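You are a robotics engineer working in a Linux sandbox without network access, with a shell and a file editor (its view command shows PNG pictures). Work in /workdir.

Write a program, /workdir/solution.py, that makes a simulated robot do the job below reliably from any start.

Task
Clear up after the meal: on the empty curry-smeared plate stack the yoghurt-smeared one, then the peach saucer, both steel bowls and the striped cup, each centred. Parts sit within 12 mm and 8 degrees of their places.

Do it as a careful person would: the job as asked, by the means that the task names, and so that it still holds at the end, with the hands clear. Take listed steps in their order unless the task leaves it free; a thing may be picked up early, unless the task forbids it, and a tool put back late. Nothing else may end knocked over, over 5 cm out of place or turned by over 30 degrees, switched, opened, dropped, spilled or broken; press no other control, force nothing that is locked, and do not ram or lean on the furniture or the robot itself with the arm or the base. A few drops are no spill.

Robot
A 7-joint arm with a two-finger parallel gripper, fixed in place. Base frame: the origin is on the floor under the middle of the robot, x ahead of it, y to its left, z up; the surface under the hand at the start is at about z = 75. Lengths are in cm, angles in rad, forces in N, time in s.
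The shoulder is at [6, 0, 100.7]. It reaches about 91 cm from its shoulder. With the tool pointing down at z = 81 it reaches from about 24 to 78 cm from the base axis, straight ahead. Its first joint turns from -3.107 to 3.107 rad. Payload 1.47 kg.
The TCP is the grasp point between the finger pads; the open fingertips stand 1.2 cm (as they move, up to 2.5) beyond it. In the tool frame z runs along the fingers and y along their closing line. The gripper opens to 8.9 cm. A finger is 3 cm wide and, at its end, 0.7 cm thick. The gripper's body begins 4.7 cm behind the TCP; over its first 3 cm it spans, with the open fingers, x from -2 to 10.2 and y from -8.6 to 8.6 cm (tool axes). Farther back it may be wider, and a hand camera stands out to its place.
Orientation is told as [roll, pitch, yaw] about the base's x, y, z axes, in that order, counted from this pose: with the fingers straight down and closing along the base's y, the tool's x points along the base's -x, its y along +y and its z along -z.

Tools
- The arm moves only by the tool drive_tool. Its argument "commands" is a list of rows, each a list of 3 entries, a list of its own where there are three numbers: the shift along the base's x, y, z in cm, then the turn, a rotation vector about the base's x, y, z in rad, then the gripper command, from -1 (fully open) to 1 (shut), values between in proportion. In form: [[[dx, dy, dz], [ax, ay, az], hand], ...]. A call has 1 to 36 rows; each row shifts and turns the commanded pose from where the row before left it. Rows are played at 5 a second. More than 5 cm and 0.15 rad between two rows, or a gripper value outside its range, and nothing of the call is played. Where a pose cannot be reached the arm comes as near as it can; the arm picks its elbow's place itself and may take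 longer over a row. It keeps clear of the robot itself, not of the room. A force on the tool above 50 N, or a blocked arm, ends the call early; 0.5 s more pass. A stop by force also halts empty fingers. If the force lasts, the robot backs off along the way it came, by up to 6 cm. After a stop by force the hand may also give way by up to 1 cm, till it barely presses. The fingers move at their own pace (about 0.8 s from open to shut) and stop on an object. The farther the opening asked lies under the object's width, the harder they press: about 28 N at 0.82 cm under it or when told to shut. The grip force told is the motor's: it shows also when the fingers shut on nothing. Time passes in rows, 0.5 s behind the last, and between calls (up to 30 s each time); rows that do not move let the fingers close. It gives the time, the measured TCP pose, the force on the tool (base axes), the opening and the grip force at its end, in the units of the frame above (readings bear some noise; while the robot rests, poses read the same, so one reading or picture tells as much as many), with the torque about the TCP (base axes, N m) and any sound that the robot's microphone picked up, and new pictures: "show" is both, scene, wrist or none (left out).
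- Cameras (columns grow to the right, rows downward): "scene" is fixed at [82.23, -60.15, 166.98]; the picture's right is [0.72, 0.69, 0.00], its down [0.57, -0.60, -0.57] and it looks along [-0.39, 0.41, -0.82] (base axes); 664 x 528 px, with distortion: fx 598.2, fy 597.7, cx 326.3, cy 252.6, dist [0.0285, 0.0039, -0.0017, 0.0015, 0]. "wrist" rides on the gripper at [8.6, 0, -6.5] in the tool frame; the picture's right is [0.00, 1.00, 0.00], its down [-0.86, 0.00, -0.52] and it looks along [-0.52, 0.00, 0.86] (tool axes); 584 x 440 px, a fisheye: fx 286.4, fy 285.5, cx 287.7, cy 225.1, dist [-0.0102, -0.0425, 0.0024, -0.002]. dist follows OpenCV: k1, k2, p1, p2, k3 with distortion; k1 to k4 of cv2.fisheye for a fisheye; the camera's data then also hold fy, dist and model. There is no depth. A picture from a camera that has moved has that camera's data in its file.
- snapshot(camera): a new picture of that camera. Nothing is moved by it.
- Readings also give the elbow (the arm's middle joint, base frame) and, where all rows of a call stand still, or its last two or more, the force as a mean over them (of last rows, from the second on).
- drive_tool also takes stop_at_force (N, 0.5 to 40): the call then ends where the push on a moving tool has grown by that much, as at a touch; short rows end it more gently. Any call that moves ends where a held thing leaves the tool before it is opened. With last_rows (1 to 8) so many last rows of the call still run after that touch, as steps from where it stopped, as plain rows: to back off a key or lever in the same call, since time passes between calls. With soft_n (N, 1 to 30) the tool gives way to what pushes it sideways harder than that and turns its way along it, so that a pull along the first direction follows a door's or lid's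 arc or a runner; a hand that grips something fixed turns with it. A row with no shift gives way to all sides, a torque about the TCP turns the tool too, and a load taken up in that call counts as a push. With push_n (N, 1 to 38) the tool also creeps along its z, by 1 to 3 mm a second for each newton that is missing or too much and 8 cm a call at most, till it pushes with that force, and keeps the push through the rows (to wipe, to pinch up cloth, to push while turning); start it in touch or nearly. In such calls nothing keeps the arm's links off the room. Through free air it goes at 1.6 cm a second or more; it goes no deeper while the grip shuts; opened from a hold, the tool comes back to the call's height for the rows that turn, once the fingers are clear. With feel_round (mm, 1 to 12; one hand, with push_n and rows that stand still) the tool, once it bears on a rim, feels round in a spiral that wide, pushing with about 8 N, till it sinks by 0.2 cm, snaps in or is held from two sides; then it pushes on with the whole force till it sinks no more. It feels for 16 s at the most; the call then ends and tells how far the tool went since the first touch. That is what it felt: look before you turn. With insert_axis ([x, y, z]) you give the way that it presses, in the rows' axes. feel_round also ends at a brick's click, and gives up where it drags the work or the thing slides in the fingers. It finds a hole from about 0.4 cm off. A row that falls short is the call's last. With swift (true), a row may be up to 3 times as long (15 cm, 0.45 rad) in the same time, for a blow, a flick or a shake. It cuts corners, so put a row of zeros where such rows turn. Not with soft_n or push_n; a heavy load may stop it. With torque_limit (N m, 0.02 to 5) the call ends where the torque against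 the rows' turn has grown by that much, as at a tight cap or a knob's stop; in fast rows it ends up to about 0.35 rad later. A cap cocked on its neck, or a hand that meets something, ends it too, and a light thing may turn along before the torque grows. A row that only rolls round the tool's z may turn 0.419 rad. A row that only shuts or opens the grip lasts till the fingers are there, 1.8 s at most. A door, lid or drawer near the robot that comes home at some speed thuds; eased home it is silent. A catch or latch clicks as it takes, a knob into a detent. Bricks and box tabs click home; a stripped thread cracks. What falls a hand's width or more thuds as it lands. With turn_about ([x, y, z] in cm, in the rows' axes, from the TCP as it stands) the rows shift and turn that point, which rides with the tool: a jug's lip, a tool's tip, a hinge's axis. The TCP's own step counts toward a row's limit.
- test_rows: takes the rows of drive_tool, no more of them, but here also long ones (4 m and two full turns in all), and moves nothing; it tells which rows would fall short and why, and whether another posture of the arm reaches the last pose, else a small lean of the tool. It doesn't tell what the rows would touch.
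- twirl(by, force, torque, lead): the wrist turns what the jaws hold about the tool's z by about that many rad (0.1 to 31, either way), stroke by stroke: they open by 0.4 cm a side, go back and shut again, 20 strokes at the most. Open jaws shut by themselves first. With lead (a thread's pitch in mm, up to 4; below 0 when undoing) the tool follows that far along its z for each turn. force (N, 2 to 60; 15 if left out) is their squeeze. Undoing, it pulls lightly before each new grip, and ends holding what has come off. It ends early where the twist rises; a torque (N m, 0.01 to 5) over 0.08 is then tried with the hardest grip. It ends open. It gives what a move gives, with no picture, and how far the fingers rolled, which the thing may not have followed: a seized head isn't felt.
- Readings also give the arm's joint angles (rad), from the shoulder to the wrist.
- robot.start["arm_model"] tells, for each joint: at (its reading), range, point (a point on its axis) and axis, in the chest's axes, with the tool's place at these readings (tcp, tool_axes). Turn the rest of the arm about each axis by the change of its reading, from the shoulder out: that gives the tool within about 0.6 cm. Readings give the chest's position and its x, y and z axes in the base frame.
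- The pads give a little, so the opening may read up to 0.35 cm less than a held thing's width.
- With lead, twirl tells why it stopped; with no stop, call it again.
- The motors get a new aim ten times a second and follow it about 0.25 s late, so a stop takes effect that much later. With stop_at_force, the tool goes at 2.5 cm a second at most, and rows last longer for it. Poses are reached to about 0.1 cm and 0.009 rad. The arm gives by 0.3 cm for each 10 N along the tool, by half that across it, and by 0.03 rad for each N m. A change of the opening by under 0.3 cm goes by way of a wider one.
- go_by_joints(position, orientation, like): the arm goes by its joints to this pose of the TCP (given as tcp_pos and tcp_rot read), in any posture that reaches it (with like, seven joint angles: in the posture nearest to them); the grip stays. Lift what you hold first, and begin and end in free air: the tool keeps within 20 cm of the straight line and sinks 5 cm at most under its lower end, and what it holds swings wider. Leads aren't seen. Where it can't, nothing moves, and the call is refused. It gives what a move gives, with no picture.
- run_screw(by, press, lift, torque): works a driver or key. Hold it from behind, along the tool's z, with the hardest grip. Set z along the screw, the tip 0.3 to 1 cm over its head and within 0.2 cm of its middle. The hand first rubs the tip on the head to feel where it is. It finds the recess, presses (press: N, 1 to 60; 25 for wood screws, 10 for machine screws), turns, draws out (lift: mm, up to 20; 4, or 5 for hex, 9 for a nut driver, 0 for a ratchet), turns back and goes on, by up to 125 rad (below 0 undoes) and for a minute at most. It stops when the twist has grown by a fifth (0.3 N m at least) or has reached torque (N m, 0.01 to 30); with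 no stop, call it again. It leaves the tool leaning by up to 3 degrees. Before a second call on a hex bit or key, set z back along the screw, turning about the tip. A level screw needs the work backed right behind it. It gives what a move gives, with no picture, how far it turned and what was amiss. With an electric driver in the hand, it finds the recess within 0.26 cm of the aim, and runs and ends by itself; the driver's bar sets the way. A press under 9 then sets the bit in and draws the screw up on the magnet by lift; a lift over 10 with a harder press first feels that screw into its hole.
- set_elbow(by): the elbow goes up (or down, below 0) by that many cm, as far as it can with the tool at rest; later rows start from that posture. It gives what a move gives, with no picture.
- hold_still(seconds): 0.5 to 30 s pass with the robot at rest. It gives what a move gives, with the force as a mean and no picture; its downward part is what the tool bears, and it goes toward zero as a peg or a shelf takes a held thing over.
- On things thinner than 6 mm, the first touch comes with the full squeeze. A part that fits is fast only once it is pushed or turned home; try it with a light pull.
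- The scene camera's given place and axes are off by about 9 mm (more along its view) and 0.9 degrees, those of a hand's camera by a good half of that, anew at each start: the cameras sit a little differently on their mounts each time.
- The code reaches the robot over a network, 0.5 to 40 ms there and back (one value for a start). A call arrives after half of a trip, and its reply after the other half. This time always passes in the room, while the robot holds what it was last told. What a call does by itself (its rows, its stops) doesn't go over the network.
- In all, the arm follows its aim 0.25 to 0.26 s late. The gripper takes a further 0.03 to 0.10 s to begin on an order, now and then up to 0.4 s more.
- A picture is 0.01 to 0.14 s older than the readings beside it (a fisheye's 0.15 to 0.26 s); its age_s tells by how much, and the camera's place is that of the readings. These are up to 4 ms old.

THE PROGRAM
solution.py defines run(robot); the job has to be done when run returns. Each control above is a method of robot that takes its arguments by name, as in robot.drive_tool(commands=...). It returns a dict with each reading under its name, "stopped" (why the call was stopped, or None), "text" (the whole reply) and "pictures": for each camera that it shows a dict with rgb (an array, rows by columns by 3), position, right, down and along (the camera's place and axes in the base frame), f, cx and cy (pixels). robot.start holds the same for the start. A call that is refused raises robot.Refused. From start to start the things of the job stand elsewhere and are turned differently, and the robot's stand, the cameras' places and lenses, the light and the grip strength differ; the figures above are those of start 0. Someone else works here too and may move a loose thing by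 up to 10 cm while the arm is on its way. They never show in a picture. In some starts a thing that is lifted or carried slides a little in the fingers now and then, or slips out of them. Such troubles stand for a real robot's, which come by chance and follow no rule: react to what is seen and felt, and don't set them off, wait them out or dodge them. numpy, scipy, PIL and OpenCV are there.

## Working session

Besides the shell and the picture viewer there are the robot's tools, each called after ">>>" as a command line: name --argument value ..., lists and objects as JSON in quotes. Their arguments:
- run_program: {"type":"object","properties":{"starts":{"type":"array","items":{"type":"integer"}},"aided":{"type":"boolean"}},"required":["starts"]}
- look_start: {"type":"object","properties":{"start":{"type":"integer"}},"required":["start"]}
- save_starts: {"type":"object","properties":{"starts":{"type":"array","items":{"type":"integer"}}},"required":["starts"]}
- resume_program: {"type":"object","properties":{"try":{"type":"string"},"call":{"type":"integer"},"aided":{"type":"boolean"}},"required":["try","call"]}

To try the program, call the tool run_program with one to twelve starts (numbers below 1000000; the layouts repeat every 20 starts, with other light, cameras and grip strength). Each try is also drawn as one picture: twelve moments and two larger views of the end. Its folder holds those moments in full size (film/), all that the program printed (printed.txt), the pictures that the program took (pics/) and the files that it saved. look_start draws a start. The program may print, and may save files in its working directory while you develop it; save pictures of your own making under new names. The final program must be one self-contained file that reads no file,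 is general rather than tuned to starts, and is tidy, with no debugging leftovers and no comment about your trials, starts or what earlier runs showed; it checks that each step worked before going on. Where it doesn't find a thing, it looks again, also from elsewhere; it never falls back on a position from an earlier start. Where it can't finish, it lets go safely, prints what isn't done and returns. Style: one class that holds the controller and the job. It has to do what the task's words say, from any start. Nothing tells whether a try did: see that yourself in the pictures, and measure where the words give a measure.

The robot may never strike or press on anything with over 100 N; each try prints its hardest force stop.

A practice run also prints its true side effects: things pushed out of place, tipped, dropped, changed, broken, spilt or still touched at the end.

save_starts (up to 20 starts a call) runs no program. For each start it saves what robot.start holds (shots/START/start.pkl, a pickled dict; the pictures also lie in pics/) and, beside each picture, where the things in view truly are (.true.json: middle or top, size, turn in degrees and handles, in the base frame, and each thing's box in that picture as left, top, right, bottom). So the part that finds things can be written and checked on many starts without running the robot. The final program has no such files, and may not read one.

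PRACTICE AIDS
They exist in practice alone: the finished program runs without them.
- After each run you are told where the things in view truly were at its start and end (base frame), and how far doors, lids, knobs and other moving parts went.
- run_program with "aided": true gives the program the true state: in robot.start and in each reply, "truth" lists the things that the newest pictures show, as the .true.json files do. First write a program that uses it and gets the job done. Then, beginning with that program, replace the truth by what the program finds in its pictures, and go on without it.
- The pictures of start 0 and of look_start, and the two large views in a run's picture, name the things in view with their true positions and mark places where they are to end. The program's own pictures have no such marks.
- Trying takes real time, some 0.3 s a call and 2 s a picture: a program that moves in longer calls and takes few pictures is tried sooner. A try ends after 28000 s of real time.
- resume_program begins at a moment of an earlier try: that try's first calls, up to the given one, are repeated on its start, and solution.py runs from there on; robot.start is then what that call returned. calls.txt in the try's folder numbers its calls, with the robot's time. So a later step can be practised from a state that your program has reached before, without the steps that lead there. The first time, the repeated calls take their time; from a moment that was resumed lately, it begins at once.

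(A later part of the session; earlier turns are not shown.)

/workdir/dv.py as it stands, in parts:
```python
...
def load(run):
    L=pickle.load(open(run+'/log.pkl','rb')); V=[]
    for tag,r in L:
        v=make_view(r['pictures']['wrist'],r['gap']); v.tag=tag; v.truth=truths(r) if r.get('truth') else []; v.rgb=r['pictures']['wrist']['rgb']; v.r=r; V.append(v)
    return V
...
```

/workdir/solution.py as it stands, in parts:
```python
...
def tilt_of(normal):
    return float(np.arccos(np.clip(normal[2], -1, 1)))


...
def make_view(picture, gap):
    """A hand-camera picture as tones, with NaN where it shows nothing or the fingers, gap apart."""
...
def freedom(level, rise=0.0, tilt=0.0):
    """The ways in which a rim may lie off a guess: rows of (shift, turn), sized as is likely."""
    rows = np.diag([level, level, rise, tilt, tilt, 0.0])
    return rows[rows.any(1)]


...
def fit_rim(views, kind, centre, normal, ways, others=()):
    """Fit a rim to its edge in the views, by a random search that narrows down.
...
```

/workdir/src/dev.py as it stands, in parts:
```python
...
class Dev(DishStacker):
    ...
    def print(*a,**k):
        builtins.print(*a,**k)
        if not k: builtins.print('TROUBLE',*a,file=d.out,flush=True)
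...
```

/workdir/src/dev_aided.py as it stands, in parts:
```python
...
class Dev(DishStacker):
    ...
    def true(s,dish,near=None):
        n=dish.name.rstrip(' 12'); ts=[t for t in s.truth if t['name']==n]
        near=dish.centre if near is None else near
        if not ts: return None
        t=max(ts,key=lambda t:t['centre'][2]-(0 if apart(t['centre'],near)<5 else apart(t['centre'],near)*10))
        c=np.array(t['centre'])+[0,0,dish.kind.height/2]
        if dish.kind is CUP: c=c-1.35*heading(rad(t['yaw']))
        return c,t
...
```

View /workdir/v/final_wrist_033.png

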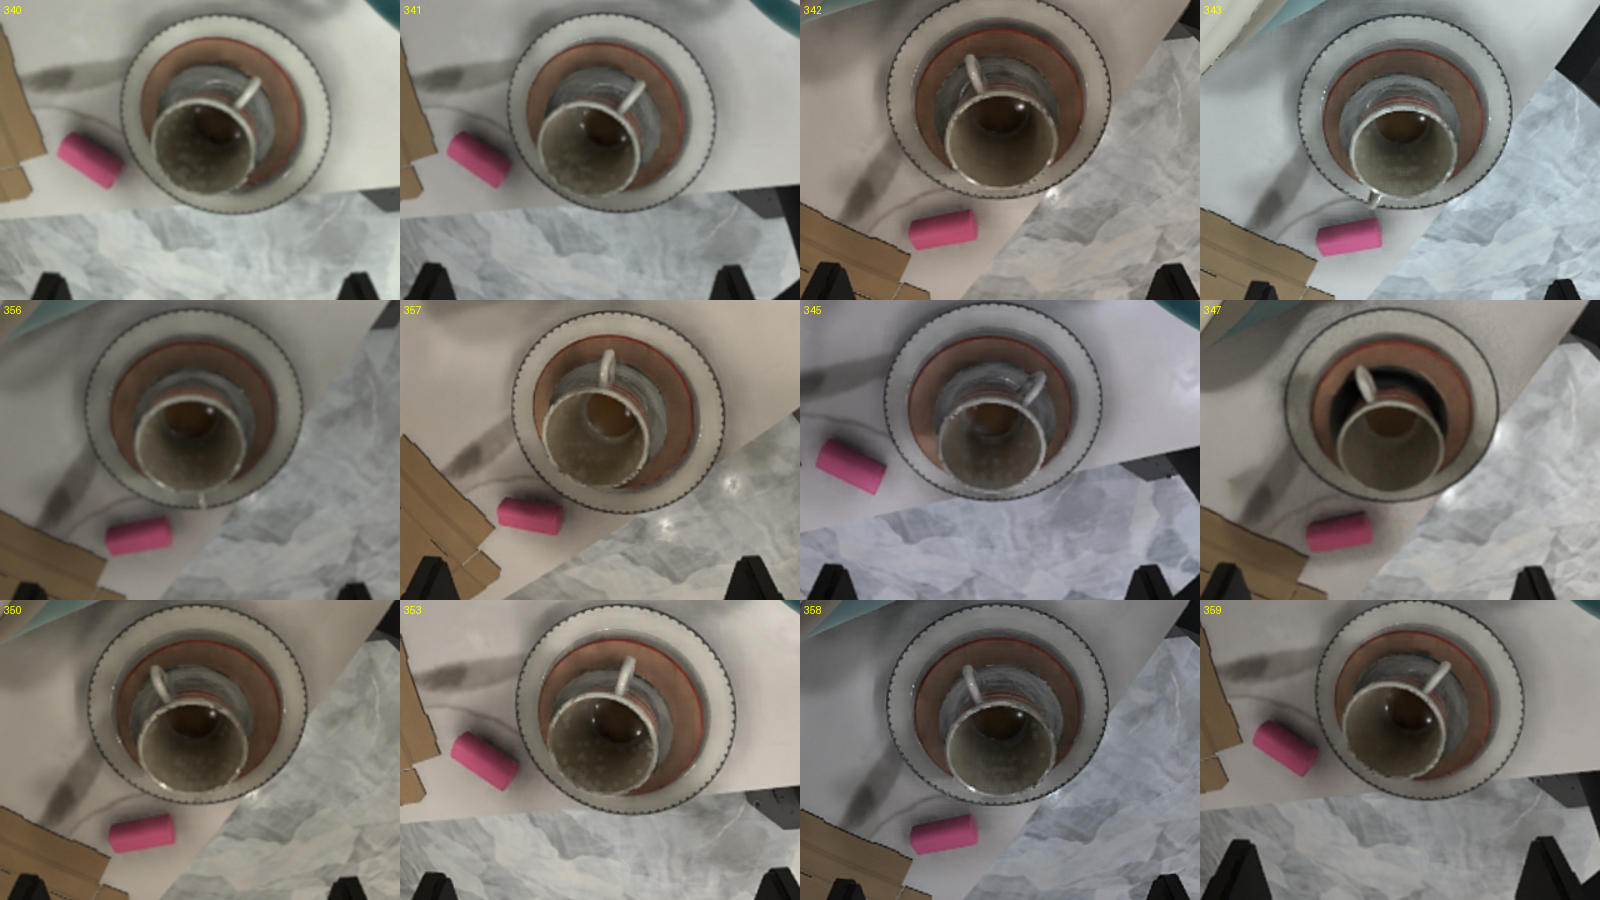

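```bash
cd /workdir && cat > tilt_end.py <<'EOF'
import glob,json,numpy as np
from PIL import Image
import solution as S
base={'340':(55.1,-.9),'341':(51.6,-4.5),'342':(29.7,38.2),'343':(29.7,33.1),'356':(43.3,-29.6),'357':(51.6,2.5),'358':(29.6,38.3),'359':(51.6,-4.6),'345':(65.8,2.6),'347':(29.8,38.2),'350':(29.7,38.2),'353':(58.6,-4.6)}
for d in sorted(glob.glob('runs/033_*')+glob.glob('runs/034_*')):
    vs=[]
    for f in sorted(glob.glob(d+'/pics/*wrist.png'))[-2:]:
        p=json.load(open(f[:-3]+'json')); p=p.get('camera',p); p['rgb']=np.array(Image.open(f).convert('RGB'))
        vs.append(S.make_view(p,8.9))
    b=np.array(base[d[-3:]]); out=[]; above=[]
    for k,z in ((S.CUP,84.6),(S.BOWL,80.2),(S.SAUCER,78.1),(S.PLATE,78.1)):
        r=max((S.fit_rim(vs,k,np.r_[b+o,z],S.UP,S.freedom(0.6,0.5,np.radians(5)),above) for o in ((0,0),(.5,0),(-.5,0),(0,.5),(0,-.5))),key=lambda r:r.score)
        above.append(S.Record(kind=k,centre=r.centre,normal=r.normal))
        out.append(f"{k.name} {np.degrees(S.tilt_of(r.normal)):.1f}deg s{r.score:.2f}")
    print(d[-3:],' | '.join(out))
EOF
python3 tilt_end.py; cmp solution.py runs/034_start353/solution.py && echo "solution.py is the tried version"
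```

```text
340 cup 3.7deg s0.58 | bowl 0.9deg s0.53 | saucer 1.0deg s0.50 | plate 1.7deg s0.44
341 cup 1.1deg s0.53 | bowl 2.1deg s0.53 | saucer 1.1deg s0.51 | plate 2.2deg s0.45
342 cup 2.8deg s0.60 | bowl 2.7deg s0.59 | saucer 0.9deg s0.50 | plate 1.8deg s0.55
343 cup 1.5deg s0.57 | bowl 3.2deg s0.55 | saucer 0.8deg s0.52 | plate 1.3deg s0.54
356 cup 1.0deg s0.62 | bowl 2.6deg s0.57 | saucer 2.9deg s0.57 | plate 2.5deg s0.47
357 cup 0.8deg s0.59 | bowl 2.5deg s0.59 | saucer 1.3deg s0.52 | plate 0.8deg s0.50
345 cup 1.4deg s0.58 | bowl 2.3deg s0.57 | saucer 1.2deg s0.53 | plate 6.9deg s0.53
347 cup 1.6deg s0.55 | bowl 6.6deg s0.57 | saucer 1.8deg s0.48 | plate 1.2deg s0.55
350 cup 2.9deg s0.66 | bowl 4.8deg s0.70 | saucer 3.4deg s0.71 | plate 2.2deg s0.72
353 cup 7.5deg s0.58 | bowl 3.0deg s0.64 | saucer 2.4deg s0.55 | plate 4.5deg s0.58
358 cup 1.9deg s0.58 | bowl 1.5deg s0.60 | saucer 2.7deg s0.55 | plate 2.8deg s0.64
359 cup 2.5deg s0.59 | bowl 3.4deg s0.58 | saucer 2.9deg s0.50 | plate 0.9deg s0.44
solution.py is the tried version
```

```bash
cd /workdir && grep -n -i "tilt\|lean\|truth" src/dev_aided.py src/dev.py | head -20; for s in 345 347 353; do tail -1 runs/034_start$s/calls.txt; done; python3 -c "
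import json,glob
f=glob.glob('shots/*/*.true.json')+glob.glob('shots/*/pics/*.true.json')
t=json.load(open(f[0])); print(json.dumps(t)[:900])"
```

```text
src/dev_aided.py:10:        super().__init__(robot); s.log=[]; s.out=open('log.txt','w'); s.tag=''; s.truth=robot.start['truth']
src/dev_aided.py:21:        r=s.robot.snapshot(camera=cam); r['pose']=s.pose(); r['gap']=s.reading['finger_gap']; r['belief']={n:(t.centre.copy(),t.normal.copy(),t.in_hand) for n,t in s.things.items()}; s.log.append((tag,r)); s.truth=r['truth']; return r
src/dev_aided.py:23:        n=dish.name.rstrip(' 12'); ts=[t for t in s.truth if t['name']==n]
src/dev_aided.py:43:        c,t=s.true(dish,c0); out=unit((p-c)*[1,1,0]); n=turn(-rad(t['tilt'])*np.cross(UP,out))@UP
src/dev_aided.py:44:        s.say('HAND',dish.name,'true-pred',c-c0,'tilt',t['tilt'],'pred',round(np.degrees(tilt_of(n0)),1),'gap',s.reading['finger_gap'])
src/dev_aided.py:47:        s.snap('down '+dish.name); c,t=s.true(dish); s.say('DOWN',dish.name,c-s.things['curry plate'].centre,t['tilt']); super().let_go(dish)
src/dev_aided.py:59:            for t in s.truth: T[t['name'],round(t['centre'][0]/15) if t['name'][:5] in('steel',) else t.get('size',[0]*3)[2]>23]=t
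src/dev_aided.py:84:                    s.say('PLACED',n,c-C.centre,'tilt',t['tilt']); s.stacked.append(d); break
src/dev_aided.py:90:            if r: s.say('END',d.name,r[0]-s.things['curry plate'].centre,r[1]['tilt'])
src/dev.py:10:        super().__init__(robot); s.log=[]; s.out=open('log.txt','w'); s.tag='survey'; s.truth=robot.start.get('truth') or []
src/dev.py:23:        s.log.append((s.tag,r)); s.truth=r.get('truth') or []
src/dev.py:26:        ts=[t for t in s.truth if t['name']==TN.get(d.name,d.name)]
src/dev.py:32:        return f"err {mid-c(t)} tilt {np.degrees(tilt_of(d.normal)):.1f}/{t['tilt']}{x}"
220 377.9 s snapshot
225 384.6 s snapshot
220 387.4 s snapshot
{"time_s": 0.0, "things": [{"name": "curry plate", "centre": [51.5, -4.4, 76.4], "size": [18.5, 18.5, 2.8], "yaw": -95.0, "tilt": 0, "foot_top_z": [75.0, 77.8], "box": [208, 163, 331, 271]}, {"name": "yoghurt plate", "centre": [38.3, -17.7, 76.4], "size": [18.5, 18.5, 2.8], "yaw": -60.0, "tilt": 0, "foot_top_z": [75.0, 77.8], "box": [109, 66, 240, 202]}, {"name": "peach saucer", "centre": [70.4, -6.6, 76.1], "size": [13.8, 13.8, 2.2], "yaw": -131.0, "tilt": 0, "foot_top_z": [75.0, 77.2], "box": [225, 280, 299, 329]}, {"name": "steel bowl", "centre": [6.9, -47.9, 76.5], "size": [9.6, 9.6, 3.0], "yaw": -136.0, "tilt": 0, "foot_top_z": [75.0, 78.0], "box": [38, -1, 74, 43]}, {"name": "steel bowl", "centre": [45.1, -58.8, 76.5], "size": [9.6, 9.6, 3.0], "yaw": -128.0, "tilt": 0, "foot_top_z": [75.0, 78.0], "box": [12, 174, 39, 218]}, {"name": "striped cup", "centre": [25.5, -28.9, 78.4], "si
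```

```bash
cd /workdir && cat > solution.py <<'EOF'
def run(robot):
    for t in robot.snapshot(camera="wrist")["truth"]:
        if any(w in t["name"] for w in ("curry plate", "yoghurt", "saucer", "steel", "striped")):
            print(t["name"], t["centre"], "tilt", t["tilt"])
EOF
```

```text
(no output)
```

>>> resume_program --try "034_start353" --call 220 --aided true

```text
start 353: the program ran to its end; ended at 387 s after 1 calls; force stops 0; side effects: none; picture: runs/035_start353/film.png
truly, at the start (base frame, cm): curry plate middle [58.6, -4.4, 76.4], turned -95.0 degrees; yoghurt plate middle [45.4, -17.7, 76.4], turned -60.0 degrees; peach saucer middle [76.7, -7.2, 76.1], turned -135.0 degrees; steel bowl middle [14.4, -48.0, 76.5], turned -131.0 degrees; steel bowl middle [47.8, -54.7, 76.5], turned 43.0 degrees; striped cup middle [32.5, -28.9, 78.4], turned -125.0 degrees; jug lid middle [58.8, -40.4, 99.7], turned -43.0 degrees; water jug middle [57.1, -38.8, 86.9], turned -43.0 degrees; jug lid middle [65.8, -23.7, 97.0], turned -17.0 degrees; water jug middle [63.4, -22.9, 85.9], turned -17.0 degrees; paper scrap middle [30.3, -37.0, 75.1], its own corners [[32.9, -34.7, 75.0], [27.4, -35.2, 75.0], [27.7, -39.2, 75.0], [33.2, -38.7, 75.0]], 100% lying open; newspaper sheet middle [31.3, -46.9, 75.1], its own corners [[40.3, -37.7, 75.1], [23.9, -36.3, 75.2], [22.2, -56.2, 75.0], [38.6, -57.6, 75.3]], 100% lying open; plastic wrapper middle [20.2, -55.5, 75.2], its own corners [[22.9, -48.5, 75.5], [13.3, -58.5, 75.2], [17.5, -62.6, 75.0], [27.2, -52.6, 75.2]], 100% lying open; bread cloth middle [28.5, -64.7, 76.1], its own corners [[34.6, -61.0, 75.2], [27.6, -55.5, 75.6], [25.0, -71.8, 70.5], [37.2, -63.8, 75.8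]], 31% lying open
truly, at the end (base frame, cm): curry plate middle [58.6, -4.6, 76.4], turned -95.0 degrees; yoghurt plate middle [58.6, -4.6, 76.9], turned -74.0 degrees; peach saucer middle [58.7, -4.1, 77.1], turned -136.0 degrees; steel bowl middle [58.8, -4.0, 78.7], turned -101.0 degrees; steel bowl middle [58.8, -4.0, 78.0], turned -79.0 degrees; striped cup middle [59.0, -5.8, 81.0], turned -75.0 degrees; jug lid middle [65.8, -23.7, 97.0], turned -17.0 degrees; water jug middle [63.4, -22.9, 85.9], turned -17.0 degrees; holder cap middle [65.1, 7.9, 76.4], turned -94.0 degrees; toothpick holder middle [68.4, 7.8, 76.4], turned -91.0 degrees; jug lid middle [58.8, -40.4, 99.7], turned -43.0 degrees; water jug middle [57.1, -38.8, 86.9], turned -43.0 degrees; pizza box inner wall middle [81.7, 7.5, 75.1], turned to -0.0 degrees (shut 90.0, open 0.0); pizza box wall top middle [83.8, 9.6, 75.1], turned to -0.0 degrees (shut 90.0, open 0.0); chicken scrap middle [88.3, -22.0, 76.5], turned -162.0 degrees; pizza box left front ear middle [77.6, 20.1, 75.1], turned to -0.0 degrees (shut 90.0, open 0.0)
truly, parts that move: pizza box left front ear turns from 90 (shut) to 0 (open) degrees: -0 at the start, -0 to -0 on the way, -0 at the end; pizza box inner wall turns from 90 (shut) to 0 (open) degrees: -0 at the start, -0 to -0 on the way, -0 at the end; pizza box wall top turns from 90 (shut) to 0 (open) degrees: -0 at the start, -0 to -0 on the way, -0 at the end; pizza box front wall turns from 90 (shut) to 0 (open) degrees: -0 at the start, -0 to -0 on the way, -0 at the end; pizza box right front ear turns from 90 (shut) to 0 (open) degrees: -0 at the start, -0 to -0 on the way, -0 at the end; pizza box left side turns from 90 (shut) to 0 (open) degrees: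 0 at the start, 0 to 0 on the way, 0 at the end
curry plate [58.6, -4.6, 76.4] tilt 0
yoghurt plate [58.6, -4.6, 76.9] tilt 0
peach saucer [58.7, -4.1, 77.1] tilt 0
steel bowl [58.8, -4.0, 78.7] tilt 0
steel bowl [58.8, -4.0, 78.0] tilt 0
striped cup [59.0, -5.8, 81.0] tilt 0
```

>>> resume_program --try "034_start347" --call 225 --aided true

```text
start 347: the program ran to its end; ended at 385 s after 1 calls; force stops 0; side effects: none; picture: runs/036_start347/film.png
truly, at the start (base frame, cm): curry plate middle [29.6, 38.3, 76.4], turned -50.0 degrees; yoghurt plate middle [29.6, 19.5, 76.4], turned -15.0 degrees; peach saucer middle [44.0, 50.6, 76.1], turned -93.0 degrees; steel bowl middle [29.1, -24.4, 76.5], turned -97.0 degrees; steel bowl middle [54.6, -2.8, 76.5], turned -88.0 degrees; striped cup middle [28.4, 2.5, 78.4], turned -84.0 degrees; jug lid middle [55.1, 13.0, 99.7], turned 2.0 degrees; water jug middle [52.9, 12.9, 86.9], turned 2.0 degrees; jug lid middle [48.2, 29.8, 97.0], turned 28.0 degrees; water jug middle [46.0, 28.6, 85.9], turned 28.0 degrees; paper scrap middle [32.5, -4.7, 75.1], its own corners [[32.8, -1.4, 75.0], [29.2, -5.5, 75.0], [32.3, -8.1, 75.0], [35.8, -3.9, 75.0]], 100% lying open; newspaper sheet middle [40.3, -11.1, 75.1], its own corners [[40.1, 1.8, 75.1], [27.6, -8.8, 75.2], [40.5, -24.0, 75.0], [53.0, -13.4, 75.3]], 100% lying open; food tub middle [74.9, 25.5, 78.8], turned -52.0 degrees; underplate middle [75.2, 25.9, 76.4], turned -70.0 degrees
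truly, at the end (base frame, cm): curry plate middle [29.8, 38.2, 76.4], turned -51.0 degrees; yoghurt plate middle [29.9, 38.0, 77.1], turned -13.0 degrees; peach saucer middle [29.7, 38.4, 77.3], turned -138.0 degrees; steel bowl middle [30.1, 38.1, 78.8], turned -55.0 degrees; steel bowl middle [30.2, 38.1, 78.2], turned 170.0 degrees; striped cup middle [30.9, 37.2, 81.2], turned -39.0 degrees; jug lid middle [48.2, 29.8, 97.0], turned 28.0 degrees; water jug middle [46.0, 28.6, 85.9], turned 28.0 degrees; holder cap middle [25.5, 51.6, 76.4], turned -49.0 degrees; toothpick holder middle [27.9, 53.9, 76.4], turned -46.0 degrees; jug lid middle [55.1, 13.0, 99.7], turned 2.0 degrees; water jug middle [52.9, 12.9, 86.9], turned 2.0 degrees; pizza box inner wall middle [37.5, 63.1, 75.1], turned to -0.0 degrees (shut 90.0, open 0.0); pizza box wall top middle [37.5, 66.0, 75.1], turned to -0.0 degrees (shut 90.0, open 0.0); chicken scrap middle [63.0, 46.8, 76.5], turned -117.0 degrees; pizza box left front ear middle [25.7, 69.1, 75.1], turned to -0.0 degrees (shut 90.0, open 0.0)
truly, parts that move: pizza box inner wall turns from 90 (shut) to 0 (open) degrees: -0 at the start, -0 to -0 on the way, -0 at the end; pizza box wall top turns from 90 (shut) to 0 (open) degrees: -0 at the start, -0 to -0 on the way, -0 at the end; pizza box left front ear turns from 90 (shut) to 0 (open) degrees: -0 at the start, -0 to -0 on the way, -0 at the end; pizza box front wall turns from 90 (shut) to 0 (open) degrees: -0 at the start, -0 to -0 on the way, -0 at the end; pizza box right front ear turns from 90 (shut) to 0 (open) degrees: -0 at the start, -0 to -0 on the way, -0 at the end; pizza box left side turns from 90 (shut) to 0 (open) degrees: 0 at the start, 0 to 0 on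 the way, 0 at the end
curry plate [29.8, 38.2, 76.4] tilt 0
yoghurt plate [29.9, 38.0, 77.1] tilt 2
peach saucer [29.7, 38.4, 77.3] tilt 2
steel bowl [30.1, 38.1, 78.8] tilt 2
steel bowl [30.2, 38.1, 78.2] tilt 2
striped cup [30.9, 37.2, 81.2] tilt 2
```

>>> resume_program --try "034_start345" --call 220 --aided true

```text
start 345: the program ran to its end; ended at 378 s after 1 calls; force stops 0; side effects: none; picture: runs/037_start345/film.png
truly, at the start (base frame, cm): curry plate middle [65.7, 2.6, 76.4], turned -95.0 degrees; yoghurt plate middle [52.4, -10.6, 76.4], turned -60.0 degrees; peach saucer middle [86.4, 0.4, 76.1], turned -139.0 degrees; steel bowl middle [21.7, -37.8, 76.5], turned -135.0 degrees; steel bowl middle [57.9, -48.3, 76.5], turned -132.0 degrees; striped cup middle [39.6, -21.8, 78.4], turned -125.0 degrees; holder cap middle [72.1, 14.9, 76.4], turned -94.0 degrees; toothpick holder middle [75.5, 14.9, 76.4], turned -91.0 degrees
truly, at the end (base frame, cm): curry plate middle [65.8, 2.6, 76.4], turned -95.0 degrees; yoghurt plate middle [65.8, 2.4, 77.1], turned -58.0 degrees; peach saucer middle [65.8, 2.9, 77.3], turned -153.0 degrees; steel bowl middle [65.6, 2.4, 78.8], turned -109.0 degrees; steel bowl middle [65.6, 2.4, 78.2], turned 93.0 degrees; striped cup middle [65.7, 1.3, 81.1], turned -95.0 degrees; jug lid middle [72.8, -16.6, 97.0], turned -17.0 degrees; water jug middle [70.4, -15.9, 85.9], turned -17.0 degrees; holder cap middle [72.1, 14.9, 76.4], turned -94.0 degrees; toothpick holder middle [75.5, 14.9, 76.4], turned -91.0 degrees; jug lid middle [65.8, -33.3, 99.7], turned -43.0 degrees; pizza box inner wall middle [88.8, 14.5, 75.1], turned to -0.0 degrees (shut 90.0, open 0.0); water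 jug middle [64.2, -31.8, 86.9], turned -43.0 degrees; pizza box wall top middle [90.9, 16.6, 75.1], turned to -0.0 degrees (shut 90.0, open 0.0); chicken scrap middle [95.3, -15.0, 76.5], turned -162.0 degrees; pizza box front wall middle [93.0, 18.7, 75.1], turned to -0.0 degrees (shut 90.0, open 0.0)
truly, parts that move: pizza box inner wall turns from 90 (shut) to 0 (open) degrees: -0 at the start, -0 to -0 on the way, -0 at the end; pizza box left front ear turns from 90 (shut) to 0 (open) degrees: -0 at the start, -0 to -0 on the way, -0 at the end; pizza box wall top turns from 90 (shut) to 0 (open) degrees: -0 at the start, -0 to -0 on the way, -0 at the end; pizza box front wall turns from 90 (shut) to 0 (open) degrees: -0 at the start, -0 to -0 on the way, -0 at the end; pizza box right front ear turns from 90 (shut) to 0 (open) degrees: -0 at the start, -0 to -0 on the way, -0 at the end; pizza box left side turns from 90 (shut) to 0 (open) degrees: 0 at the start, 0 to 0 on the way, 0 at the end
curry plate [65.8, 2.6, 76.4] tilt 0
yoghurt plate [65.8, 2.4, 77.1] tilt 1
peach saucer [65.8, 2.9, 77.3] tilt 1
steel bowl [65.6, 2.4, 78.8] tilt 1
steel bowl [65.6, 2.4, 78.2] tilt 1
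striped cup [65.7, 1.3, 81.1] tilt 1
```

```bash
cd /workdir && cp bak/solution_033.py solution.py && cmp solution.py runs/034_start353/solution.py && echo "restored: solution.py is the tried version" && python3 -m py_compile solution.py && wc -l solution.py && tail -3 solution.py
```

```text
restored: solution.py is the tried version
1464 solution.py

def run(robot):
    DishStacker(robot).run()
```

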